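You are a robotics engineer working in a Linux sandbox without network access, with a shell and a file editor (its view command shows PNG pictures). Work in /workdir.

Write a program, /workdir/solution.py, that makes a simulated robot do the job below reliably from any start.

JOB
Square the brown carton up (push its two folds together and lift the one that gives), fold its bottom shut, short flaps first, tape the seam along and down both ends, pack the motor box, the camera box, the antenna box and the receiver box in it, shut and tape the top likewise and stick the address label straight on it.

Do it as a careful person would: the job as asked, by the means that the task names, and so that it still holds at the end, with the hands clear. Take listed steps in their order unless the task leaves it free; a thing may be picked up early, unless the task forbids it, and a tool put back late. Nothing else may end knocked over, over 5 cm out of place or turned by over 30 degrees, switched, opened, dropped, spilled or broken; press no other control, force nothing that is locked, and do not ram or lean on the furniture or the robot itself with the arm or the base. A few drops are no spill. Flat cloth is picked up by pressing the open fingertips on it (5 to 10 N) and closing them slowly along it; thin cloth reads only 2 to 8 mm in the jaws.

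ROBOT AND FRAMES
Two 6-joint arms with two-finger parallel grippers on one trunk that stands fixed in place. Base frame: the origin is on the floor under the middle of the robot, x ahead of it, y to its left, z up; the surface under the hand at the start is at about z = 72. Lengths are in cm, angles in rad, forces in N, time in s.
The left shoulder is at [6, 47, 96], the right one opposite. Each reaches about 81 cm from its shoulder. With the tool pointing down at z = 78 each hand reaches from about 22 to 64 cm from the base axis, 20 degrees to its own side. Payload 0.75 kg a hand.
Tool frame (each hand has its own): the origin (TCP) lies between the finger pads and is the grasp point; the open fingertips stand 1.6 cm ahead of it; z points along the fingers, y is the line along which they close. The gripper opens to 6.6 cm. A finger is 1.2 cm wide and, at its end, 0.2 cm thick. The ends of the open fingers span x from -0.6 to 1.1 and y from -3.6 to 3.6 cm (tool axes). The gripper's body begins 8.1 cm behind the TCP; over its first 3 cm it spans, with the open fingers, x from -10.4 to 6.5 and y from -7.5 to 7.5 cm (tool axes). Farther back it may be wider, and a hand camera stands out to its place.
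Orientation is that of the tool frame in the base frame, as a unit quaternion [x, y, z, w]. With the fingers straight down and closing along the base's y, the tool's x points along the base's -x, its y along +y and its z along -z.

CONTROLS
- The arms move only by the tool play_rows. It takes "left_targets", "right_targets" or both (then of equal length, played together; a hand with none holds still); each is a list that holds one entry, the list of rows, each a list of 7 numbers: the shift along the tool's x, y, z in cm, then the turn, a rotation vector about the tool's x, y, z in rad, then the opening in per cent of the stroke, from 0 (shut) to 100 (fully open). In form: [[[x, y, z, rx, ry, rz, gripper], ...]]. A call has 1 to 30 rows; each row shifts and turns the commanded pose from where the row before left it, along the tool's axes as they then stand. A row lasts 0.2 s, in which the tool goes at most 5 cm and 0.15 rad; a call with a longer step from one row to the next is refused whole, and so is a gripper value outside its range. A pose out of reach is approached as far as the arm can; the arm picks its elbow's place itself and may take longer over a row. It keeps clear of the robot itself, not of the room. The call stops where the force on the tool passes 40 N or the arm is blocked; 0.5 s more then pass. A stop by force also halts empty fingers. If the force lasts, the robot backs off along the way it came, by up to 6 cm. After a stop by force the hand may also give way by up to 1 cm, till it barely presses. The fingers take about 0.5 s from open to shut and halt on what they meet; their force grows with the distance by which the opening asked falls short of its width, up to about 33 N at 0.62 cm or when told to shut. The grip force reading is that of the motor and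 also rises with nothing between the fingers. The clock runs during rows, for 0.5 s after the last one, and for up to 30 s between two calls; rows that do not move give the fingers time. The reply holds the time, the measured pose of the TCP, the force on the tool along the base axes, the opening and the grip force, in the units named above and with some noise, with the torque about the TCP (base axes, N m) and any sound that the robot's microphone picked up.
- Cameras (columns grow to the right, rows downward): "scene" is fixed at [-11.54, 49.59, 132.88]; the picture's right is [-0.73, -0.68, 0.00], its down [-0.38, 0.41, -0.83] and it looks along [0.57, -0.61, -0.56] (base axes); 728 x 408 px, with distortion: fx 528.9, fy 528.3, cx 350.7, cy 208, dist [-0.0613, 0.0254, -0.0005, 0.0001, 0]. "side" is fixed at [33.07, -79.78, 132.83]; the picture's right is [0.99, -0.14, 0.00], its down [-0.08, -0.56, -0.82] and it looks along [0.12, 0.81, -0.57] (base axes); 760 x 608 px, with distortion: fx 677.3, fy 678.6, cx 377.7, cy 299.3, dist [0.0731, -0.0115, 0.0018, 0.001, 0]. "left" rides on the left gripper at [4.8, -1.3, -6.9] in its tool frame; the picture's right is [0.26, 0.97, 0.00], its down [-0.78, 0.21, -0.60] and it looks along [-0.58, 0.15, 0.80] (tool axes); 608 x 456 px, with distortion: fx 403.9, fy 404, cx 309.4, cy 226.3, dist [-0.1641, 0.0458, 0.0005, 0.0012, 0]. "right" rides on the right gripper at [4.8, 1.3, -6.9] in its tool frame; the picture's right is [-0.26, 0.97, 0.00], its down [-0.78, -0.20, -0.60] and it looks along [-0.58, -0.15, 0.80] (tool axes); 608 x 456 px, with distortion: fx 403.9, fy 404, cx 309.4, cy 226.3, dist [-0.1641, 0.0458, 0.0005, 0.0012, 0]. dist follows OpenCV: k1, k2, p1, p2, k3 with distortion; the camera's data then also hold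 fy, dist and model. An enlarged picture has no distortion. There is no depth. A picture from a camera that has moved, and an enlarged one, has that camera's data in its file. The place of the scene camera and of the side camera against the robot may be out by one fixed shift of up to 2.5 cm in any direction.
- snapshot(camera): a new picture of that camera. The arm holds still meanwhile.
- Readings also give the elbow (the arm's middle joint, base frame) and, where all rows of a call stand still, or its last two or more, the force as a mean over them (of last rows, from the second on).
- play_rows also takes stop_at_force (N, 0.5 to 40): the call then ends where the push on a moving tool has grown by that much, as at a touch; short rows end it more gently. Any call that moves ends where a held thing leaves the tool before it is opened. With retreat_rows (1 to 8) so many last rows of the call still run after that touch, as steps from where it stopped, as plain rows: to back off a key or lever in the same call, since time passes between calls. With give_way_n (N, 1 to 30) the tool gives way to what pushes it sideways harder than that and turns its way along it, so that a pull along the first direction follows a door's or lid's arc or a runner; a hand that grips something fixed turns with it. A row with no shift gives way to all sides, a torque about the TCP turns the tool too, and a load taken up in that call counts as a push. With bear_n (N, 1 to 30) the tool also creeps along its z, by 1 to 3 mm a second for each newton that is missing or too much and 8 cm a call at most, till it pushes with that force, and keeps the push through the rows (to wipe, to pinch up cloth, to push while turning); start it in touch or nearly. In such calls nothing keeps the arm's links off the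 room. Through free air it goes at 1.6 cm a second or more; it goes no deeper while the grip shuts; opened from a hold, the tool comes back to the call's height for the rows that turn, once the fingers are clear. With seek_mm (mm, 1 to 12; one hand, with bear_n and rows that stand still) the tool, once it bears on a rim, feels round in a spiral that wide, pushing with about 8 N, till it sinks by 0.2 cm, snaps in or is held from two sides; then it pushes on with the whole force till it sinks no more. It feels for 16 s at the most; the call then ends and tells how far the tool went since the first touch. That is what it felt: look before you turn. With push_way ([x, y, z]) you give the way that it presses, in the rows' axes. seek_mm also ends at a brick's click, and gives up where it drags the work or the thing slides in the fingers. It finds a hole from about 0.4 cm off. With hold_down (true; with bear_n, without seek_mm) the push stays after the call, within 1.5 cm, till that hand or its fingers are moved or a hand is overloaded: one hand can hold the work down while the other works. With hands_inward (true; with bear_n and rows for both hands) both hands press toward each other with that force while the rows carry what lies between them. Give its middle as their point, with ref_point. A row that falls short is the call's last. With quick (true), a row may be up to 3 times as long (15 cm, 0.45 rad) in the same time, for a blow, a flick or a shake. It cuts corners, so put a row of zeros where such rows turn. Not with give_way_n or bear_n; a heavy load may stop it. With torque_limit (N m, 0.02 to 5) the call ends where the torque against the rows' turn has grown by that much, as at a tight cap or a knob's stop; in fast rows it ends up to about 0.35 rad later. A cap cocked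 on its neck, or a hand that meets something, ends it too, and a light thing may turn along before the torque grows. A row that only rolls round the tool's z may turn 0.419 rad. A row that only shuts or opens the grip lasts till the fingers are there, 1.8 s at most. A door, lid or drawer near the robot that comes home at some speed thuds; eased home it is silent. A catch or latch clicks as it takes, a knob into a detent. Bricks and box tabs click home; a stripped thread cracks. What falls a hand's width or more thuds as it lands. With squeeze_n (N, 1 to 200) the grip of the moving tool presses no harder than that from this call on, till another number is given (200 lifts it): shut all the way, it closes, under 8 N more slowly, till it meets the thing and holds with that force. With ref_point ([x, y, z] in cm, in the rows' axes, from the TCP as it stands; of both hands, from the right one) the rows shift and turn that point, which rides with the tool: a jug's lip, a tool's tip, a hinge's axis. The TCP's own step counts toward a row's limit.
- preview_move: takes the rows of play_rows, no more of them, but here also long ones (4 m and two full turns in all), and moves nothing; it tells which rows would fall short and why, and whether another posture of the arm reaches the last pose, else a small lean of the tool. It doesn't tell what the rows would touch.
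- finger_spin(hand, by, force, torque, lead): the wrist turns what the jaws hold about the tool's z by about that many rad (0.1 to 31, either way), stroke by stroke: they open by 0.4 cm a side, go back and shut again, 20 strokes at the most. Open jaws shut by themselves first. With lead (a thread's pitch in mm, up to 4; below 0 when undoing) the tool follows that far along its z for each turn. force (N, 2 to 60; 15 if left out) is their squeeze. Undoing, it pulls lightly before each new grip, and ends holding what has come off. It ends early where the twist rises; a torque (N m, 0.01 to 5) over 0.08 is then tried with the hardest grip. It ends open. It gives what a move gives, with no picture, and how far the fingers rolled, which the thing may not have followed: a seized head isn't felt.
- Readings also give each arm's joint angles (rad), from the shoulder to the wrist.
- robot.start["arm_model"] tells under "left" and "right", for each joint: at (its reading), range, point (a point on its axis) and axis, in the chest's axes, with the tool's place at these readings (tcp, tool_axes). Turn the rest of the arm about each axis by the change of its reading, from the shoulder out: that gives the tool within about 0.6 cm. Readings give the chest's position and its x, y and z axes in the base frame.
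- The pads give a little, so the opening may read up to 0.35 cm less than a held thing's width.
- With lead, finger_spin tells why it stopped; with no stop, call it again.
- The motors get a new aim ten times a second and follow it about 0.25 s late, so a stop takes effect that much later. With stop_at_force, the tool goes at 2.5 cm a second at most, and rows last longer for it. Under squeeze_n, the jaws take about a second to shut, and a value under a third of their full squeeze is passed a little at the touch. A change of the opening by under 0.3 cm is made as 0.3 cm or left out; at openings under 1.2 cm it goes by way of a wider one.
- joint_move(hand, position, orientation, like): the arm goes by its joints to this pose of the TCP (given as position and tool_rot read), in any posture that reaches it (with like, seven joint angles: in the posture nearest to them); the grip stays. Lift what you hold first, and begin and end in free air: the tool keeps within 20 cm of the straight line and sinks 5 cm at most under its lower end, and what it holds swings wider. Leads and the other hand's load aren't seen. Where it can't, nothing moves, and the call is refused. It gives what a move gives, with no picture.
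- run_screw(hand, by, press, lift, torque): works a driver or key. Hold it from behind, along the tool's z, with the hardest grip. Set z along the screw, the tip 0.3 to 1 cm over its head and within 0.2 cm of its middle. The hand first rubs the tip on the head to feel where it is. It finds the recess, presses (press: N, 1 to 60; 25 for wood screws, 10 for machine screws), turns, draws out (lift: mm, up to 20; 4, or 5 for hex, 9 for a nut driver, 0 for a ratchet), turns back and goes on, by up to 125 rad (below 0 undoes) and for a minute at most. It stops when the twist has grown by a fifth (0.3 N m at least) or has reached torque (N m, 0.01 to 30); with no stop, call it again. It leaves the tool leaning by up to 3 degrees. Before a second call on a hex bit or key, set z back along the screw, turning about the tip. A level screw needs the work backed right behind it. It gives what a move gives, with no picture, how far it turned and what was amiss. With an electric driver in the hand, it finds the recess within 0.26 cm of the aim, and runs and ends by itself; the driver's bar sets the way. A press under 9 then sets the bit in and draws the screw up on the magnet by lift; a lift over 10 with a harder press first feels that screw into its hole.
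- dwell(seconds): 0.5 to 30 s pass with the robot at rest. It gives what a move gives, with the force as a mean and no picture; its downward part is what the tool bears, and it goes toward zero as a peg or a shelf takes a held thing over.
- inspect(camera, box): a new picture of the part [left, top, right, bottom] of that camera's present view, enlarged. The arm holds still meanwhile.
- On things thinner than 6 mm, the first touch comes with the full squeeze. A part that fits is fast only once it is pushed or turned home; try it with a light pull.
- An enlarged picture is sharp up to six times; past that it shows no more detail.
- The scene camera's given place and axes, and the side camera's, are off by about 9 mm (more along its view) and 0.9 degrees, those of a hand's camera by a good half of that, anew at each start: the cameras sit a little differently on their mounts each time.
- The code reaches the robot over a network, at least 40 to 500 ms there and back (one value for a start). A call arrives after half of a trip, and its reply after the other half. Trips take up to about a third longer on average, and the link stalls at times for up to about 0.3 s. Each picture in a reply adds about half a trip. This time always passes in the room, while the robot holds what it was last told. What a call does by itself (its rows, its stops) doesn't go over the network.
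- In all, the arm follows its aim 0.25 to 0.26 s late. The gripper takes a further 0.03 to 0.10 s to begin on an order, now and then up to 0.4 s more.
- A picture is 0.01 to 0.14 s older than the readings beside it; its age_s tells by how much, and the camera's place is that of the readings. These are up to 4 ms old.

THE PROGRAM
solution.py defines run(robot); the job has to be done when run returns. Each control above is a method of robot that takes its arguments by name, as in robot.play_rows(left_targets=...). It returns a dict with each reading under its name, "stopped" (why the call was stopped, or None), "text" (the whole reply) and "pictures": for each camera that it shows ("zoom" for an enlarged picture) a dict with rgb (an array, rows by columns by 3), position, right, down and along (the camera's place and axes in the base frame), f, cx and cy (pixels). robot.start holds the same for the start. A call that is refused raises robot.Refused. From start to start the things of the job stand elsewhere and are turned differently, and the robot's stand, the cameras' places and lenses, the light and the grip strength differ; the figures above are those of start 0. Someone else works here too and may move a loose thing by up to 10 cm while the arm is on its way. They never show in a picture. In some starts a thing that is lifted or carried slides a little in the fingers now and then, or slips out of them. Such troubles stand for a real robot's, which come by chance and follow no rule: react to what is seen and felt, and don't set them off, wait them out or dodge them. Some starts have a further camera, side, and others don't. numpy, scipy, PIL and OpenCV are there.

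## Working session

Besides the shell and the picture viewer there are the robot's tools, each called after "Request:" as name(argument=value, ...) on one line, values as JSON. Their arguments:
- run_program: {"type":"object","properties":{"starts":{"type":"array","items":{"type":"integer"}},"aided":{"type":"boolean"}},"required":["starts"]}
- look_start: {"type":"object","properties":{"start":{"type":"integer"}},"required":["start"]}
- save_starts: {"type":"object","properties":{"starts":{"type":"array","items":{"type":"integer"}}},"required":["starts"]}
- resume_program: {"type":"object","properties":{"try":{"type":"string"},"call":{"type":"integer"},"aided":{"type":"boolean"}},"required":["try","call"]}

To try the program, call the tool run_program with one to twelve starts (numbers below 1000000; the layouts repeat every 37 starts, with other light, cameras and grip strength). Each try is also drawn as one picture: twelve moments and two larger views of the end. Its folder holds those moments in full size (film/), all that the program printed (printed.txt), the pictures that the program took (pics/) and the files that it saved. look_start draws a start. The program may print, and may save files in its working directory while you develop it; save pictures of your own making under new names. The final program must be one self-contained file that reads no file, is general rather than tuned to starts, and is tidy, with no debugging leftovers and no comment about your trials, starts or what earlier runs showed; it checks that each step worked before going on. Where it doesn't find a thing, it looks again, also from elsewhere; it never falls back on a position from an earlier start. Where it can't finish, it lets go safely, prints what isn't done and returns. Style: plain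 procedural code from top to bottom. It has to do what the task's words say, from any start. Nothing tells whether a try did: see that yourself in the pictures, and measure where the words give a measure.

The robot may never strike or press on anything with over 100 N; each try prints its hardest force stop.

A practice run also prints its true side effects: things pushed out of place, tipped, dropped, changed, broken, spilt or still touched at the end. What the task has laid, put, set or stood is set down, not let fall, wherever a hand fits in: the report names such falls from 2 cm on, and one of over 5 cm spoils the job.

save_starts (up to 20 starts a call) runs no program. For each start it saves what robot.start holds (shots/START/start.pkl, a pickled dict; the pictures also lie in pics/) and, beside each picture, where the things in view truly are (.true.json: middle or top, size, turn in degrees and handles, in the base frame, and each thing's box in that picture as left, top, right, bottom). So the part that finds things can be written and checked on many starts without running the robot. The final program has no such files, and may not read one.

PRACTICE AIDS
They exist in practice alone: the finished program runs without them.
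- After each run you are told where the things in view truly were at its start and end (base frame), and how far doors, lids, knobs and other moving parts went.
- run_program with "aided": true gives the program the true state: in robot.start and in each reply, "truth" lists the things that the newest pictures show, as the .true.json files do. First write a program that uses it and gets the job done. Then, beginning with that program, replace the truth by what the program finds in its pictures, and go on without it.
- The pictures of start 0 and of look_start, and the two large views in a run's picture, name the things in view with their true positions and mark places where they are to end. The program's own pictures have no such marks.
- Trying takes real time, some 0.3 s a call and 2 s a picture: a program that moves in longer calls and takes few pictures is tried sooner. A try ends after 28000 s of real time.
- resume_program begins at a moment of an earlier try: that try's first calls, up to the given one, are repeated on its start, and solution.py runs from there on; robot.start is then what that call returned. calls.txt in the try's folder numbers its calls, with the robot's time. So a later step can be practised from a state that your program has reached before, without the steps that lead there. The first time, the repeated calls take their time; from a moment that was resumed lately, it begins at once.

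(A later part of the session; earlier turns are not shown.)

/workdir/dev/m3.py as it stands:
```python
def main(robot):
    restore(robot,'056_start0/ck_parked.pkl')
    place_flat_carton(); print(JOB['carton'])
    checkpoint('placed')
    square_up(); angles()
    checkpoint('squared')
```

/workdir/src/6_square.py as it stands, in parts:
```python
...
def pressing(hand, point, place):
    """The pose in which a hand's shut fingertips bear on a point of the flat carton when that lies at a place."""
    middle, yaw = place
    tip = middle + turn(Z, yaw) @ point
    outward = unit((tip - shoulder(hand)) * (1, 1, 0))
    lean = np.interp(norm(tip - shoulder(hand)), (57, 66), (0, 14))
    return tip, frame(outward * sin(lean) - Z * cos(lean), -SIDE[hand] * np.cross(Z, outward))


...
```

```bash
cd /workdir && git add -A src dev >/dev/null 2>&1; git commit -qm "wip" ; sed -i 's/-SIDE\[hand\] \* np.cross(Z, outward))/np.cross(Z, outward))/' src/6_square.py && grep -n "np.cross(Z, outward)" src/6_square.py && dev/mk dev/m3.py; sed -n 236,292p dev/lib1.py; for i in 27 28 29 30 33 34 35 36 37; do echo "#### e$i"; cat dev/e$i.py; done
```

```text
58:    return tip, frame(outward * sin(lean) - Z * cos(lean), np.cross(Z, outward))
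03:25:52
            if margin(q)<0: raise Unreachable(f'{h} {x[h][0]} {x[h][1][:,2]} {q}')
            Q[h].append((q,x[h][2]))
    return play_q(Q,Fs=Fs,**k)
ROLLER=A(-0.5,-3.45,25.7)
def gunpose(P,u,lean,pitch=0):
    v=np.cross(Z,u); R=rot(v,lean)@frame(-Z,-u)
    return A(P)-R@ROLLER,R@ry(np.radians(pitch)),None
def say():
    t=S['r']['text']
    for l in t.split('\n'):
        if re.search('sound|heard|micro',l): print('   ',l[:200])
def news():
    k=S.setdefault('known',set())
    for n,t in S['T'].items():
        if n not in k and 'tape' in n and n!='red tape gun': print('   NEW',t)
        k.add(n)

def jac_at(h,q,at=None):
    p,R,pts,ax=chain(h,q); p=p if at is None else p+R@at
    return np.column_stack([np.cross(a,p-o) for o,a in zip(pts,ax)])
def roller_truth(u):
    t=S['T']['red tape gun']; c=A(t['centre']); d=c-A(t['handles'][0]); v=np.cross(Z,u)
    lean=np.degrees(np.arctan2(-d@u,-d[2]))-10.6; R=rot(v,lean)
    return c+R@(-14.4*Z+5.05*u)+v*(d@v)*14.4/8.55,lean
def hear():
    rb=S['robot']
    if getattr(rb,'_wrapped',0): return
    class W:
        _wrapped=1
        def __getattr__(s,n):
            f=getattr(rb,n)
            if not callable(f): return f
            def g(**k):
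                r=f(**k)
                for l in r.get('text','').split('\n'):
                    if l.startswith('heard'): print('   ',r['time_s'],l[:100])
                return r
            return g
    S['robot']=W()
def say(): pass
def box3():
    for n in [n for n in S['T'] if n.startswith('brown')]: S['T'][n]['old']=1
    snap('side'); snap('scene'); T=S['T']; g=lambda n:A(T['brown carton'+n]['centre'])
    old=[n for n in ('',' back wall',' left wall',' right wall') if 'old' in T['brown carton'+n]]
    M=(g('')+g(' back wall'))/2 if '' not in old and ' back wall' not in old else (g(' left wall')+g(' right wall'))/2
    u=unit(g(' right wall')-M if ' right wall' not in old else M-g(' left wall')); w=unit(g(' back wall')-M if ' back wall' not in old else M-g(''))
    angles(); print('   M',M,'u',u,'w',w,'old',old); return M,u,w
def tips(M,n,half,gap=0,roll=0,t=40):
    out={}; az=np.degrees(np.arctan2(n[1],n[0]))
    for h in HANDS:
        s=SIDE[h]; a=np.radians(90+(0.2 if s<0 else 0.5)*(az-90)); d=s*A(np.cos(a),np.sin(a),0)
        z=d*np.cos(np.radians(t))-Z*np.sin(np.radians(t)); R=frame(z,np.cross(Z,d)); R=R if R[2,0]<0 else R@rz(np.pi)
        R=R@rz(np.radians(s*roll))
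        out[h]=(tipgo(M-s*(half+0.3+gap)*n,R),R,0)
    return out
def azv(a): return A(np.cos(np.radians(a)),np.sin(np.radians(a)),0)
def squeeze(n,f): return {'left':-f*n,'right':f*n}
#### e27
def main(robot):
    restore(robot,'037_start18/ck_tab.pkl'); S['at']={'right':ROLLER}; hear()
    M,u,v=standing(); top=M+5.5*Z; F0={h:np.zeros(3) for h in HANDS}
    def G(a,z,lean): return gunpose(top+a*u+z*Z,u,lean)
    def see(tag,cam='scene'):
        F=A(S['r']['right_contact_force']); zoom(cam,top+(11 if cam=='scene' else 0)*u,14); P,l=roller_truth(u); d=P-top; print(tag,'roller u %.2f v %.2f z %.2f lean %.0f'%(d@u,d@v,d[2],l),S['T']['brown carton']['centre'],'Fu %.0f'%(F@u),F.round(),S['r']['right_width'],(lag('right')*1000).round())
    go('left',None,F={'left':-18*Z})
    move({'right':[G(13,-2.5,70)]},v=1,w=0.06,F={'right':0*u}); see('free')
    for a in (12,11,10,9):
        move({'right':[G(a,-2.5,70)]},v=0.5); see('in %g'%a)
    move({'right':[G(9,-5,70)]},v=0.5); see('z')
    move({'right':[G(9,-1.5,70)]},v=0.5); see('z')
#### e28
def main(robot):
    restore(robot,'037_start18/ck_tab.pkl'); S['at']={'right':ROLLER}; hear()
    M,u,v=standing(); top=M+5.5*Z; F0={h:np.zeros(3) for h in HANDS}
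    def G(a,z,lean): return gunpose(top+a*u+z*Z,u,lean)
    move({'right':[G(13,-2,75)]},v=1,w=0.06,F={'right':0*u})
    shift('left',4*Z,F={'left':0*Z}); R=frame(u-0.25*Z,v); R=R if R[2,0]>0 else frame(R[:,2],-v)
    tip=top-11.37*u-3*Z; shift('left',-12*u+3*Z); jmove({'left':(tipgo(tip-3*u,R),R,100)},learn=True); go('left',tipgo(tip-0.1*u,R),v=0.5,learn=True); settle('left')
    lever=np.cross(tip-A(6,47,96),-u)[2]/100; l0=lag('left')[0]
    def see(tag,cam='scene'):
        F=A(S['r']['right_contact_force']); zoom(cam,top+11*u,14); M2,u2,v2=standing(); P,l=roller_truth(u); d=P-M2-5.5*Z; print(tag,'roller u %.2f v %.2f z %.2f lean %.0f'%(d@u2,d@v2,d[2],l),'carton %.2f'%((M2-M)@u),S['T']['brown carton']['yaw'],'gauge %.1f N'%((lag('left')[0]-l0)*66/lever),'Fu %.0f'%(F@u),S['r']['right_width'],S['r']['right_grasp_force'])
    see('free')
    for a in np.arange(12,5,-0.7):
        move({'right':[G(a,-1+0.1*(12-a),75)]},v=0.5); see('in %g'%a)
#### e29
def main(robot):
    restore(robot,'037_start18/ck_tab.pkl'); S['at']={'right':ROLLER}; hear()
    M,u,v=standing(); top=M+5.5*Z
    def G(a,z,lean): return gunpose(top+a*u+z*Z,u,lean)
    lever=np.cross(top+12*u-A(6,-47,96),u)[2]/100; print('lever',lever)
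    def see(tag,cam='scene'):
        zoom(cam,top+11*u,14); P,l=roller_truth(u); d=P-top; print(tag,'roller u %.2f v %.2f z %.2f lean %.0f'%(d@u,d@v,d[2],l),S['T']['brown carton']['centre'])
    go('left',None,F={'left':-18*Z})
    for z in (0,-2,-4):
        move({'right':[G(16,z,72)]},v=1,w=0.06,F={'right':0*u})
        for a in np.arange(14,9.4,-0.35):
            r=move({'right':[G(a,z,72)]},v=0.5); print('%.1f'%a,(lag('right')*1000).round().astype(int),'%.1f N'%(lag('right')[0]*66/lever),r['right_width'])
            if 'rip' in r['text'].split('heard')[-1][:30] and 'heard' in r['text']: break
        see('z %g'%z)
    move({'right':[G(20,2,60)]},v=1); see('away'); see('away','side')
#### e30
def main(robot):
    restore(robot,'037_start18/ck_cut.pkl'); S['at']={'right':ROLLER}; hear()
    M,u,v=standing(); top=M+5.5*Z
    def G(a,z,lean,b=0,pitch=0): return gunpose(top+a*u+z*Z+b*v,u,lean,pitch)
    def see(tag,cam='side'):
        zoom(cam,top-8*u,16); P,l=roller_truth(u); d=P-top; print(tag,'roller u %.2f v %.2f z %.2f lean %.0f'%(d@u,d@v,d[2],l),S['T']['brown carton']['centre'],S['T']['brown carton']['yaw'])
    move({'right':[G(28,4,20)]})
    go('left',pose('left')[0]+4*Z,F={'left':0*Z},v=1)
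    t=np.radians(33); az=np.radians(-48); d=A(np.cos(az),np.sin(az),0); R=frame(d*np.cos(t)-Z*np.sin(t),np.cross(d,Z))
    tip=top+0*u-0*v
    go('left',tipgo(tip+3*Z,R),R,learn=True); settle('left'); go('left',tipgo(tip,R),v=0.7,F={'left':-10*Z}); show('press','left')
    go('left',tipgo(tip+A(-3,-8,0),R),v=0.7); go('left',None,F={'left':-18*Z}); look(); look('scene')
    M2,u,v=standing(); M=M2 if np.linalg.norm(M2-M)>0.3 else M+A(-3,-8,0); top=M+5.5*Z; print(M,u)
    move({'right':[G(14,4,25,7.5),G(-4,4,35,7.5),G(-16,2,40,5),G(-17,-2,30,0,-10),G(-16,-3,10,0,PITCH)]},learn=True,w=0.07); see('before')
    lever=np.cross(top-12*u-A(6,-47,96),u)[2]/100; print('lever',lever)
    checkpoint('hook')
    for z in (-3,-0.7):
        move({'right':[G(-15,z,10,0,PITCH)]},v=1,w=0.06)
        for a in np.arange(-14,-6,0.5):
            r=move({'right':[G(a,z,10,0,PITCH)]},v=0.5); print('%.1f'%a,(lag('right')*1000).round().astype(int),'%.1f N'%(lag('right')[0]*66/lever),r['right_width'])
            if 'rip' in r['text'].split('heard')[-1][:30] and 'heard' in r['text']: break
        see('z %g'%z)
    move({'right':[G(-17,3,35)]},v=1); see('away')
PITCH=-30
#### e33
def main(robot):
    restore(robot,'043_start18/ck_turned.pkl'); S['at']={}; hear(); F0={h:np.zeros(3) for h in HANDS}
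    S['bias']['left']*=0
    shift('left',8*Z); jmove({'left':(A(36,22,92),frame(-Z,(0,1,0)),100)},learn=True); snap('left')
    for k,name in enumerate(('receiver box','camera box','antenna box','motor box')):
        t=S['T'][name]; print(t); a=np.radians(t['yaw']); y=A(-np.sin(a),np.cos(a),0); y*=np.sign(y[1]) or 1; R=frame(-Z,y); c=A(t['centre']); h=t['size'][2]
        jmove({'left':(tipgo(A(c[0],c[1],92),R),R,100)},learn=True); go('left',tipgo(c+4*Z,R),learn=True); settle('left'); go('left',tipgo(c,R),v=1); hold('left',0,4); show('grip','left')
        shift('left',16*Z); R2=frame(-Z,(0,1,0)); P=A(10-11*(k//2),20-10*(k%2),83+h/2)
        jmove({'left':(tipgo(P+7*Z,R2),R2,0)},learn=True); go('left',tipgo(P+1.5*Z,R2),learn=True); settle('left'); go('left',tipgo(P,R2),v=0.5); show('set','left'); hold('left',100,3); shift('left',7*Z); snap('left'); print(S['T'][name]['centre'])
    checkpoint('parked')
    t=S['T']['address label']; print(t); c=A(t['centre']); a=np.radians(t['yaw']+90); d=A(np.cos(a),np.sin(a),0)
    b=np.radians(15); R=frame(d*np.cos(b)-Z*np.sin(b),Z); 
    tip=c-3.0*d
    jmove({'left':(A(30,24,98),frame(d-Z,Z+d),60)}); go('left',tipgo(tip-7*d+4*Z,R),R,learn=True); snap('left'); go('left',tipgo(tip-3*d,R),R,learn=True); settle('left'); snap('left')
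    go('left',tipgo(tip,R),v=0.7); settle('left'); zoom('side',c,10); hold('left',0,5); show('pinch','left'); zoom('side',c,10); snap('left')
    checkpoint('pinch')
    for k in range(5):
        shift('left',-2*d+0.7*Z,v=0.7); show('pull','left'); zoom('side',c,10); print(S['T']['address label'])
    snap('left')
    checkpoint('label')
#### e34
def main(robot):
    c0=pickle.load(open('/workdir/runs/043_start18/ck_turned.pkl','rb'))
    init(robot,OFF18); S['T']=c0['T']; S['pics']=c0['pics']; S['at']={}; hear(); S['g']['right']=0
    for k,name in ((2,'antenna box'),(3,'motor box')):
        t=S['T'][name]; print(t); a=np.radians(t['yaw']); y=A(-np.sin(a),np.cos(a),0); y*=np.sign(y[1]) or 1; e=A(np.cos(a),np.sin(a),0); c=A(t['centre']); h=t['size'][2]; g=100; R=frame(-Z,y); R2=frame(-Z,(0,1,0))
        if k==2: c=c+2.5*e+0.5*Z; g=75; R1=frame(-Z-0.45*e,y); R2=R2@R.T@R1; R=R1
        jmove({'left':(tipgo(c-18*R[:,2],R),R,g)},learn=True); go('left',tipgo(c-5*R[:,2],R),learn=True); settle('left'); go('left',tipgo(c,R),v=1); hold('left',0,4); show('grip','left')
        shift('left',A(-4,0,1)); shift('left',15*Z); P=A(10-11*(k//2),20-10*(k%2),83.4+c[2]-72)
        jmove({'left':(tipgo(P+7*Z,R2),R2,0)},learn=True); go('left',tipgo(P+1.5*Z,R2),learn=True); settle('left'); go('left',tipgo(P,R2),v=0.5); show('set','left'); hold('left',100,3); shift('left',7*Z); snap('left'); print(S['T'][name]['centre'])
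    checkpoint('parked')
    t=S['T']['address label']; print(t); c=A(t['centre']); a=np.radians(t['yaw']+90); d=A(np.cos(a),np.sin(a),0)
    b=np.radians(13); R=frame(d*np.cos(b)-Z*np.sin(b),Z); 
    tip=c-3.0*d
    jmove({'left':(A(34,24,98),frame(d-Z,Z+d),60)}); go('left',tipgo(tip-4*d+5*Z,R),R,40,learn=True); snap('left'); go('left',tipgo(tip-3*d,R),R,learn=True); settle('left'); snap('left')
    go('left',tipgo(tip,R),v=0.7); settle('left'); zoom('side',c,10); hold('left',0,5); show('pinch','left'); zoom('side',c,10); snap('left')
    checkpoint('pinch')
    for k in range(4):
        shift('left',-1*d+1.5*Z,v=0.7); show('pull','left'); zoom('side',c,10); print(S['T']['address label'])
    snap('left')
    checkpoint('label')
#### e35
def lab(tag):
    t=S['T']['address label']; print('  label',tag,t['centre'],t['yaw'],t['tilt'],t['foot_top_z'],'tip',pose('left')[0]+1.6*pose('left')[1][:,2],'w',S['r']['left_width'])
def main(robot):
    c0=pickle.load(open('/workdir/runs/046_start18/ck_label.pkl','rb'))
    init(robot,OFF18); S['T']=c0['T']; S['pics']=c0['pics']; S['at']={}; hear(); S['g']['right']=0; S['g']['left']=0
    shift('left',12*Z,learn=True); snap('left'); lab('up')
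    p,R=pose('left'); t=S['T']['address label']; print(R.T@(A(t['centre'])-p),R[:,2],R[:,1])
    M=A(38.4,-6,90.1); d=A(1,0,0)
    b=np.radians(20); R=frame(d*np.cos(b)-Z*np.sin(b),Z); tip=M-2.5*d-2*R[:,0]
    print(S['q']['left'],ik('left',tipgo(tip+12*Z,R),R)); shift('left',A(-5,0,8)); jmove({'left':(tipgo(tip+16*Z,R),R,0)}); go('left',tipgo(tip+8*Z,R),R,learn=True); snap('left'); lab('over')
    go('left',tipgo(tip+3.5*Z,R),R,learn=True); settle('left'); snap('side'); lab('near')
    checkpoint('near')
    for z in (2.5,2,1.5,1,0.6):
        go('left',tipgo(tip+z*Z,R),v=0.5); lab(z); show('down','left')
    zoom('side',M,10); hold('left',15,3); lab('open'); zoom('side',M,10)
    for k in range(3):
        shift('left',-1*d,v=0.5); lab('back')
    zoom('side',M,10); shift('left',5*Z); lab('up'); snap('left')
    checkpoint('laid')
    R=frame(-Z,(0,1,0)); shift('left',A(0,3,8)); jmove({'left':(tipgo(M+12*Z,R),R,0)},learn=True); snap('left')
    for s in (0,3,-3):
        go('left',tipgo(M+s*d+1*Z,R),learn=True); go('left',tipgo(M+s*d,R),F={'left':-6*Z},v=0.4); hold('left',n=3); show('press','left'); lab('press'); shift('left',2*Z,F={'left':0*Z})
    shift('left',5*Z); zoom('side',M,10); lab('end'); print(S['T'].keys())
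#### e36
def lab(tag):
    t=S['T']['address label']; print('  label',tag,t)
def main(robot):
    restore(robot,'048_start18/ck_laid.pkl'); hear(); S['bias']['right']*=0
    shift('left',A(-3,10,8)); h='right'
    M=A(38.2,-5.4,90.2); d=A(1,0,0); R=frame(-Z+A(0.05,0.12,0),(0,1,0))
    shift(h,8*Z); jmove({h:(tipgo(M+6*Z,R),R,0)},learn=True); snap(h); zoom('side',M,10)
    for s in (0,3,-3):
        go(h,tipgo(M+s*d+1*Z,R),learn=True); settle(h); go(h,tipgo(M+s*d,R),F={h:-6*Z},v=0.4); hold(h,n=3); show('press',h); lab('press'); shift(h,2*Z,F={h:0*Z}); zoom('side',M,10)
    shift(h,4*Z); zoom('side',M,10); lab('end'); print(S['T'].keys())
    go(h,tipgo(M+1*Z,R),learn=True); go(h,tipgo(M,R),F={h:-2*Z},v=0.4); shift(h,A(0,-2,0),v=0.5); lab('dragged'); angles(); shift(h,4*Z,F={h:0*Z}); zoom('side',M,10)
#### e37
def main(robot):
    c0=pickle.load(open('/workdir/runs/048_start18/ck_laid.pkl','rb'))
    init(robot,OFF18); S['T']=c0['T']; S['pics']=c0['pics']; S['at']={}; hear(); S['g']={'left':0,'right':0}
    move({h:[(S['cmd'][h][0]+A(0,-8*SIDE[h],5),None,0)] for h in HANDS})
    M,u,w=box3(); n=u*np.sign(u[1]); n[2]=0; P=M-3.8*Z; f=4
    jmove(tips(P+20*Z,n,11.37,4,90,45),learn=True); jmove(tips(P+8*Z,n,11.37,3,90,15),learn=True); both([tips(P,n,11.37,2,90,10)],learn=True); settle(*HANDS)
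    both([tips(P,n,11.37,0,90,10)],v=0.5); both([tips(P,n,11.37,0,90,10)]*4,F=squeeze(n,f)); show('clamp'); box3()
    checkpoint('clamped')
    both([tips(P+4*Z,n,11.37,0,90,10),tips(P+10*Z,n,11.37,0,110,10)],v=1.5); show('lift'); box3()
    for r in (150,190,230,270):
        both([tips(P+10*Z,n,11.37,0,r,10)],w=0.1); show(r); box3()
    P[2]=72+5.5+3.8
    both([tips(P+1*Z,n,11.37,0,270,10)],v=1.5); box3(); both([tips(P-0.2*Z,n,11.37,0,270,10)],v=0.5); show('down'); box3()
    both([tips(P-0.2*Z,n,11.37,0,270,10)]*3,F=squeeze(n,0)); both([tips(P,n,11.37,3,270,10),tips(P+14*Z,n,11.37,4,270,25)]); box3(); print(S['T']['address label'])
    checkpoint('flipped')bash: git: command not found
```

Request:
resume_program(try="056_start0", call=81, aided=true)

```text
start 0: the program ran to its end; ended at 155 s after 22 calls; force stops 1, the hardest at 40 N; side effects: ct carton right is still touched; ct carton back is still touched; ct carton left is still touched; ct motor is still touched; ct camera is still touched; ct antenna is still touched; picture: runs/059_start0/film.png
truly, at the start (base frame, cm): brown carton middle [44.3, -10.8, 72.2], turned -108.0 degrees; motor box middle [37.4, 23.9, 74.0], turned 157.0 degrees; brown carton inside top [40.1, -9.4, 79.8], turned -108.0 degrees; camera box middle [31.3, 6.9, 73.8], turned 117.0 degrees; antenna box middle [46.6, 22.0, 73.4], turned -79.0 degrees; receiver box middle [41.0, 9.2, 73.2], turned 88.0 degrees; address label middle [56.1, 13.2, 79.5], turned -66.0 degrees; label feeder middle [59.6, 14.8, 75.7], turned -66.0 degrees; brown carton left bottom flap middle [37.3, -4.9, 72.8], turned to 0.0 degrees (shut 90.0, open 0.0); brown carton back bottom flap middle [31.3, -22.4, 73.1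], turned to 0.0 degrees (shut 90.0, open 0.0); brown carton front bottom flap middle [35.9, -8.1, 72.2], turned to 0.0 degrees (shut 90.0, open 0.0); brown carton back wall middle [39.8, -25.1, 73.1], turned to 178.0 degrees (shut 90.0, open 0.0); brown carton right bottom flap middle [30.6, -25.8, 72.4], turned to -0.0 degrees (shut 90.0, open 0.0); brown carton left wall middle [45.4, -7.5, 72.8], turned to 2.0 degrees (shut 90.0, open 0.0); brown carton right wall middle [38.7, -28.4, 72.4], turned to 2.0 degrees (shut 90.0, open 0.0); brown carton back top flap middle [48.2, -27.8, 73.1], turned to 0.0 degrees (shut 90.0, open 0.0)
truly, at the end (base frame, cm): brown carton middle [39.5, -10.5, 72.5], turned -84.0 degrees; motor box middle [13.9, 4.6, 85.3], turned 89.0 degrees; brown carton inside top [35.1, -10.7, 80.2], turned -84.0 degrees; camera box middle [14.1, -5.1, 85.1], turned 178.0 degrees; antenna box middle [4.1, 4.7, 84.7], turned 179.0 degrees; receiver box middle [3.9, -4.9, 84.5], turned -1.0 degrees; address label middle [56.1, 13.2, 79.5], turned -66.0 degrees; brown carton left wall middle [38.9, -4.4, 78.0], turned to 45.7 degrees (shut 90.0, open 0.0); brown carton right wall middle [41.2, -26.6, 78.4], turned to 45.7 degrees (shut 90.0, open 0.0); brown carton back wall middle [40.6, -20.6, 83.9], turned to 134.3 degrees (shut 90.0, open 0.0); brown carton left bottom flap middle [30.5, -5.3, 78.0], turned to 0.2 degrees (shut 90.0, open 0.0); brown carton left top flap middle [47.4, -3.6, 78.0], turned to 0.0 degrees (shut 90.0, open 0.0); brown carton right bottom flap middle [32.8, -27.5, 78.4], turned to 0.0 degrees (shut 90.0, open 0.0); brown carton right top flap middle [49.7, -25.7, 78.3], turned to -0.0 degrees (shut 90.0, open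 0.0); brown carton back bottom flap middle [31.8, -21.5, 83.9], turned to 0.0 degrees (shut 90.0, open 0.0); brown carton back top flap middle [49.4, -19.6, 83.9], turned to 0.0 degrees (shut 90.0, open 0.0)
truly, parts that move: brown carton left bottom flap turns from 90 (shut) to 0 (open) degrees: 0 at the start, 0 to 0.3 on the way, 0.2 at the end; brown carton back bottom flap turns from 90 (shut) to 0 (open) degrees: 0 at the start, 0 to 0 on the way, 0 at the end; brown carton front bottom flap turns from 90 (shut) to 0 (open) degrees: 0 at the start, 0 to 0.1 on the way, 0.1 at the end; brown carton back wall turns from 90 (shut) to 0 (open) degrees: 178 at the start, 134.3 to 178 on the way, 134.3 at the end; brown carton right bottom flap turns from 90 (shut) to 0 (open) degrees: -0 at the start, -0 to -0 on the way, 0 at the end; brown carton left wall turns from 90 (shut) to 0 (open) degrees: 2 at the start, 2 to 45.7 on the way, 45.7 at the end; brown carton right wall turns from 90 (shut) to 0 (open) degrees: 2 at the start, 2 to 45.7 on the way, 45.7 at the end; brown carton back top flap turns from 90 (shut) to 0 (open) degrees: 0 at the start, 0 to 0 on the way, 0 at the end
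     125.7 flat carton err [0.2 0.7] yaw 0.3 q=0.96 cpu 0.4 
     138.7 flat carton err [0.1 0.8] yaw 1.1 q=0.97 cpu 0.4 
{'x': np.float64(38.82070100644642), 'y': np.float64(-10.162530973037487), 'yaw': np.float64(-82.9498578990674), 'lying': True, 'shear': 2, 'short': 0, 'long': 0, 'under': 0}
CHECKPOINT placed call 92 t=138.7 real=23
   pre t=147.1 l p=[37.3  1.8 72.4] p-aim=[-0.1   0.15 -0.11] lag=[  2   0   1  26  -6 -17] F=[-5.  6.  6.] w=0.0
   pre t=147.1 r p=[ 41.9 -35.8  73.7] p-aim=[-0.09 -0.04  0.22] lag=[ 3  7 -4 -2 -6  1] F=[-4. -1.  6.] w=3.61
   pop t=149.3 l p=[37.3  0.6 72.6] p-aim=[-0.19 -0.04  0.15] lag=[-3  5 -4  8  0 -8] F=[-8. 18. 12.] w=0.0
   pop t=149.3 r p=[ 42.  -34.2  75.4] p-aim=[ 0.23 -0.49 -0.1 ] lag=[ 19  -5  -2 -20   1  13] F=[ 10. -12.  -9.] w=3.75
   carton [39.0, -10.6, 72.7] -84.0 3 Bb=0 Bt=0 BW=178 Fb~0.1 Ft~0 Lb=0.2 Lt=0 LW=2 Rb=0 Rt=-0 RW=2
   mid t=152.5 l p=[37.5  0.8 72.6] p-aim=[0.02 0.13 0.1 ] lag=[  3   3   1  29  -6 -22] F=[-10.  17.  13.] w=0.0
   mid t=152.5 r p=[ 42.4 -33.1  82.1] p-aim=[ 1.11 -2.57 -0.07] lag=[69 -1  1  5  3 16] F=[  0. -15.  -5.] w=3.78
   carton [39.3, -10.4, 74.6] -83.0 13 Bb=0 Bt=0 BW=178 Fb~0.1 Ft~0 Lb=0.2 Lt=0 LW=2.1 Rb=0 Rt=-0 RW=2
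      154.8 STOP stopped in row 8 (right hand): the force on the tool passed its limit at 40 N (the readings are from after the stop); the commanded pose is now the measured one
Traceback (most recent call last):
  File "solution.py", line 1294, in run
    try: main(robot)
         ~~~~^^^^^^^
  File "solution.py", line 1301, in main
    square_up(); angles()
    ~~~~~~~~~^^
  File "solution.py", line 1217, in square_up
    move(*stages[9:], speed=0.8); show('88'); spy(); angles()
    ~~~~^^^^^^^^^^^^^^^^^^^^^^^^
  File "solution.py", line 409, in move
    play(tracks)
    ~~~~^^^^^^^^
  File "solution.py", line 371, in play
    raise Trouble(reply["stopped"])
<run_path>.Trouble: stopped in row 8 (right hand): the force on the tool passed its limit at 40 N (the readings are from after the stop); the commanded pose is now the measured one
END t 154.8 calls 103 real 39
```

View /workdir/runs/059_start0/film.png

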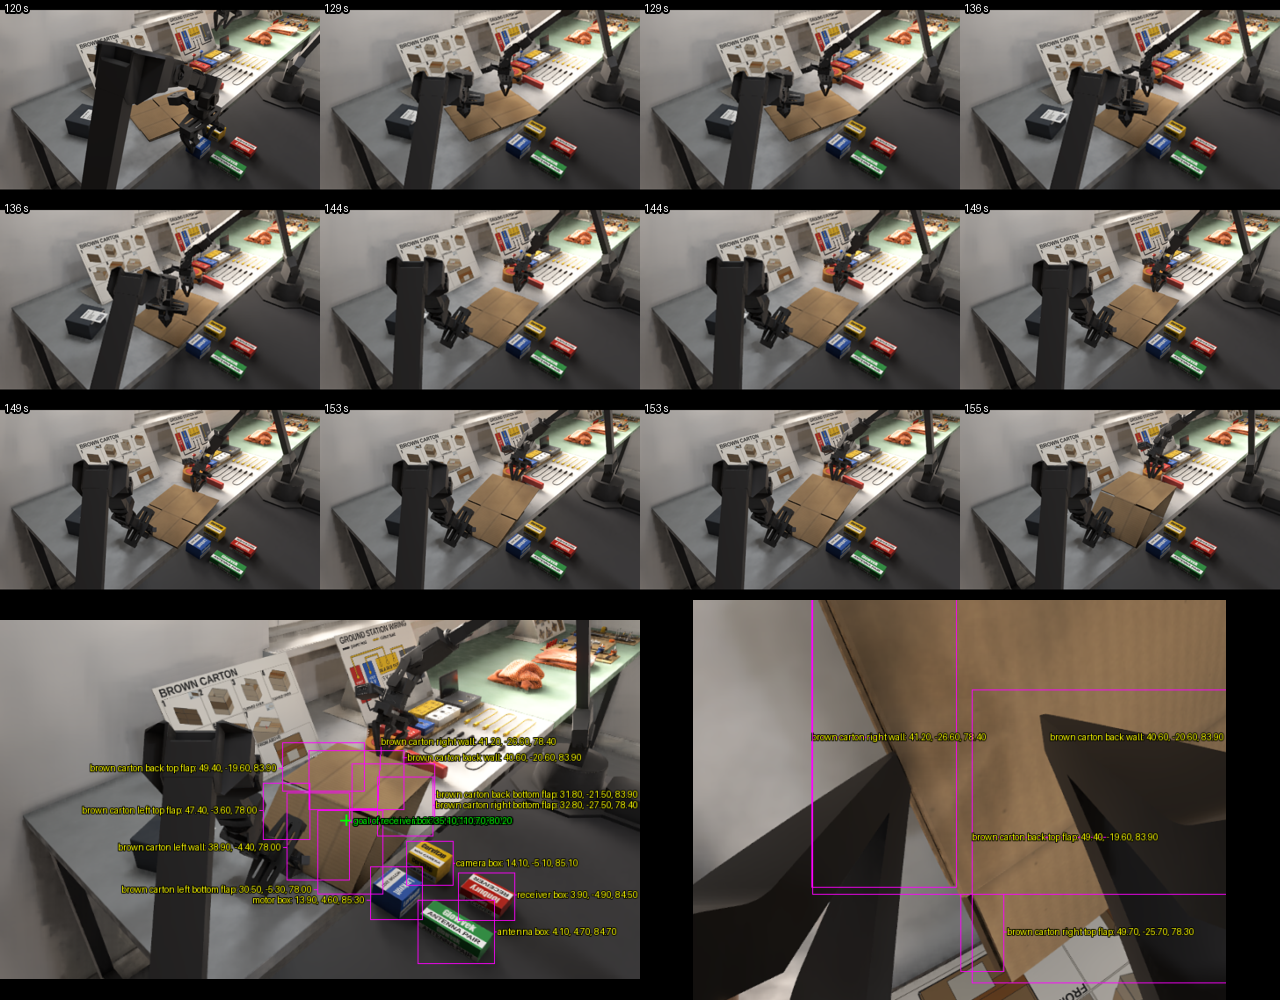

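```bash
cd /workdir && ls runs/059_start0 runs/059_start0/pics | head -60; for i in 10 11 12 13 14 15 16 17; do echo "#### e$i"; cat dev/e$i.py; done
```

```text
runs/059_start0:
calls.txt
ck_placed.pkl
film
film.png
pics
printed.txt
solution.py
view_0083.pkl
view_0084.pkl
view_0091.pkl
view_0092.pkl

runs/059_start0/pics:
104_left.json
104_left.png
105_right.json
105_right.png
114_left.json
114_left.png
115_right.json
115_right.png
124_scene.json
124_scene.png
126_scene.json
126_scene.png
#### e10
def main(robot):
    init(robot,OFF18)
    c=S['T']['brown carton']; a=np.radians(c['yaw']); u=A(np.cos(a),np.sin(a),0); v=np.cross(Z,u); o=A(c['centre']); o[2]=72
    t=np.radians(38); RL=frame(u*np.sin(t)-Z*np.cos(t),-u)
    t=np.radians(25); RR=frame(-u*np.sin(t)-Z*np.cos(t),-v)
    L=o-12.5*u+1.5*v; Rr=o+28*u+1.5*v
    move({'left':[(tipgo(L+10*Z,RL),RL,0),(tipgo(L+.5*Z,RL),RL,0)],'right':[(tipgo(Rr+10*Z,RR),RR,80),(tipgo(Rr+.6*Z,RR),RR,80)]},learn=True)
    settle(*HANDS); show('settled')
    move({'left':[(S['cmd']['left'][0]+1.3*u,None,None)],'right':[(S['cmd']['right'][0]-2.3*u,None,None)]},v=0.5); show('in')
    checkpoint('in')
    for k in range(5):
        move({'left':[(S['cmd']['left'][0]+0.8*u,None,None)],'right':[(S['cmd']['right'][0]-0.8*u+0.3*k*Z,None,None)]},v=0.5); show('push'); look()
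        if S['T']['brown carton left wall']['now']>15: break
    checkpoint('pop')
#### e11
def main(robot):
    restore(robot,'019_start18/ck_pop.pkl')
    o,u,v=carton(); RL=S['cmd']['left'][1]; RR=S['cmd']['right'][1]
    o=o-1.5*v*0
    def arc(x,r=14.9,lead=1.0,back=0):
        x=np.radians(x); return tipgo(o+11*u+0.5*Z+r*(np.cos(x)*u+np.sin(x)*Z)-(lead+back)*u,RR)
    move({'left':[(tipgo(o-10.5*u+.5*Z,RL),None,None)],'right':[(arc(45,14.7),None,None)]},v=0.7); show('45'); look()
    move({'right':[(arc(x,14.5),None,None) for x in np.linspace(45,88,6)[1:]]},v=1); show('88'); look()
    checkpoint('sq')
    move({'right':[(arc(x,14.5,-1),None,None) for x in (75,60,45,35)]},v=1); shift('right',3*u+3*Z); look()
    checkpoint('rest')
    o,u,v=carton(); th=wall()
    go('right',arc(th,14.9,0,2)+4*Z,learn=True); go('right',arc(th,14.9,0,2)+0.5*Z); show('top','right'); look()
    for x in (th+5,th+15,th+30,88):
        go('right',arc(x,14.9,1,2)-0.3*Z,v=0.7); show('top%d'%x,'right'); look()
    checkpoint('top')
#### e12
def main(robot):
    restore(robot,'020_start18/ck_sq.pkl')
    o,u,v=carton(); RL=S['cmd']['left'][1]; RR=S['cmd']['right'][1]
    def arc(x,r=14.9,lead=1.0,back=0):
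        x=np.radians(x); return tipgo(o+11*u+0.5*Z+r*(np.cos(x)*u+np.sin(x)*Z)-(lead+back)*u,RR)
    for k in range(2):
        rest(seconds=30); hold('right'); show('held','right'); look()
    move({'right':[(arc(x,14.5,-1),None,None) for x in (75,60,45,35)]},v=1); shift('right',3*u+3*Z); look()
    rest(seconds=30); look()
#### e13
def main(robot):
    restore(robot,'020_start18/ck_rest.pkl')
    o,u,v=carton(); th=wall()
    t=np.radians(28); RR=frame(-u*np.sin(t)-Z*np.cos(t),-u); w=3.6; g=w/6.6*100
    tcp=lambda tip: tip-1.6*RR[:,2]+w/2*RR[:,1]
    def arc(x,out=0,down=1.0):
        x=np.radians(x); return tcp(o+11*u+0.4*Z+14.9*(np.cos(x)*u+np.sin(x)*Z)+out*u-down*Z)
    jmove({'right':(arc(th,2.5)+5*Z,RR,g)},learn=True); go('right',arc(th,2,0.7),learn=True); show('pre','right'); look()
    last=th
    for x in (60,88):
        move({'right':[(arc(y,-0.8,0.7),None,None) for y in np.linspace(last,x,5)[1:]]},v=1); last=x; show('th%d'%x,'right'); look()
    go('right',arc(88,-0.8,2.4),v=0.5); show('press','right'); look()
    checkpoint('sq')
    shift('left',-6*u+14*Z); look()
    for x in (105,120,135,150):
        move({'right':[(arc(y,np.interp(y,[88,120],[-0.8,1]),np.interp(y,[88,120,150],[2.4,1.8,1.2])),None,None) for y in np.linspace(last,x,5)[1:]]},v=1); last=x; show('th%d'%x,'right'); look()
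    checkpoint('over')
    for x in (120,90):
        move({'right':[(arc(y,1+(150-y)/30,1.2-(150-y)/40),None,None) for y in np.linspace(last,x,5)[1:]]},v=1); last=x; show('th%d'%x,'right'); look()
    shift('right',5*u+2*Z,v=1); look(); shift('right',5*u+4*Z); look()
    checkpoint('free')
#### e14
def main(robot):
    restore(robot,'022_start18/ck_free.pkl')
    o,u,v=carton(); M=o+7.85*Z-0.2*u*0
    def hands(M,u,phi,t,gap=0,off=0.0):
        out={}
        for h in HANDS:
            s=SIDE[h]; Q=rot(u,phi); e=Q@Z; d=Q@np.cross(Z,u); a=np.radians(t)
            R=frame(-s*u*np.cos(a)-e*np.sin(a),-s*d)
            out[h]=(tipgo(M+s*(11.37+gap)*u+off*e,R),R,100)
        return out
    def run_(lst,**k): return move({h:[x[h] for x in lst] for h in HANDS},**k)
    jmove(hands(M+10*Z,u,0,30,4),learn=True); run_([hands(M,u,0,30,1.5,1)],learn=True); settle(*HANDS); show('pre'); look()
    run_([hands(M,u,0,30,0.3,1)],v=0.5); run_([hands(M,u,0,30,0.3,1)]*4,F={'left':7*u,'right':-7*u}); show('clamp'); look()
    checkpoint('clamp')
    run_([hands(M+8*Z,u,0,30,0.3,1)],v=1.5); show('lift'); look()
    M2=A(38,-4,84.6); u2=A(0,-1,0)
    for k0,k1 in ((0,0.5),(0.5,1)):
        run_([hands((M+8*Z)*(1-k)+(M2+3.3*Z)*k,unit(u*(1-k)+u2*k),-90*k,30-40*k,0.3,1) for k in np.linspace(k0,k1,6)[1:]],v=1.5,w=0.08,F={'left':7*u2,'right':-7*u2}); show('turn'); look()
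    run_([hands(M2,u2,-90,-10,0.3,1)],v=0.7); show('down'); look()
    run_([hands(M2,u2,-90,-10,0.3,1)]*3,F={h:np.zeros(3) for h in HANDS}); run_([hands(M2,u2,-90,-10,4,1),hands(M2+16*Z,u2,-90,-10,5,1)]); look()
    for n,t in S['T'].items():
        if n.startswith('brown'): print(n,t['centre'],t.get('size'),t.get('yaw'),t.get('tilt'))
    checkpoint('stood')
#### e15
def main(robot):
    restore(robot,'023_start18/ck_clamp.pkl')
    o,u,v=carton()
    def up(d,f):
        move({h:[(S['cmd'][h][0]+d*Z,None,None)] for h in HANDS},v=0.3,F={'left':f*u,'right':-f*u}); show('f%g'%f); look()
        print('    ',S['T']['brown carton left wall']['centre'],S['T']['brown carton right wall']['centre'],S['r']['left_wrist_torque'],S['r']['right_wrist_torque'])
    up(1,7); up(1,7); up(0,12); up(1,12); up(1,12); snap('left'); snap('right')
#### e16
def main(robot):
    restore(robot,'022_start18/ck_free.pkl')
    o,u,v=carton(); R=frame(-Z-0.3*u,-v); top=o+15.7*Z+8*u
    jmove({'right':(tipgo(top+4*Z,R),R,0)},learn=True); go('right',tipgo(top+0.5*Z,R),learn=True); settle('right'); show('pre','right')
    for f in (5,12):
        move({'right':[(tipgo(top,R),None,None)]},v=0.15,F={'right':-f*Z}); show('f%g'%f,'right'); look()
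        for d in (1,2,3,2,1,0,-1,-2,0):
            go('right',tipgo(top+d*v,R),v=0.4); show('d%g'%d,'right'); look()
    t=np.radians(50); RL=frame(u*np.sin(t)-Z*np.cos(t),v); L=o-11.4*u+4*Z
    jmove({'left':(tipgo(L-3*u+6*Z,RL),RL,0)},learn=True); go('left',tipgo(L-0.5*u,RL),learn=True)
    for d in range(5):
        go('left',tipgo(L+d*u,RL),v=0.4); show('push%g'%d); look()
#### e17
def main(robot):
    restore(robot,'022_start18/ck_free.pkl')
    def hands(M,u,phi,t,gap=0,off=0.0,g=100):
        out={}
        for h in HANDS:
            s=SIDE[h]; Q=rot(u,phi); e=Q@Z; d=Q@np.cross(Z,u); a=np.radians(t)
            R=frame(-s*u*np.cos(a)-e*np.sin(a),-s*d)
            out[h]=(tipgo(M+s*(11.37+gap)*u+off*e,R),R,g)
        return out
    def run_(lst,**k): return move({h:[x[h] for x in lst] for h in HANDS},**k)
    o,u,v=carton(); M=o+7.85*Z
    jmove(hands(M+10*Z,u,0,30,4),learn=True); F0={h:np.zeros(3) for h in HANDS}
    for t,g,off in ((10,80,2),(30,0,1),(30,60,1),(45,60,1)):
        o,u,v=carton(); M=o+7.85*Z; print('---',t,g)
        run_([hands(M,u,0,t,2,off,g)],learn=True); settle(*HANDS)
        run_([hands(M,u,0,t,0.4,off,g)],v=0.5); run_([hands(M,u,0,t,0.4,off,g)]*4,F={'left':4*u,'right':-4*u}); show('clamp'); look()
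        run_([hands(M+2*Z,u,0,t,0.4,off,g)],v=0.7); show('up'); look(); rest(seconds=2); look()
        run_([hands(M,u,0,t,0.4,off,g)],v=0.7); run_([hands(M,u,0,t,2,off,g)],F=F0); look()
```

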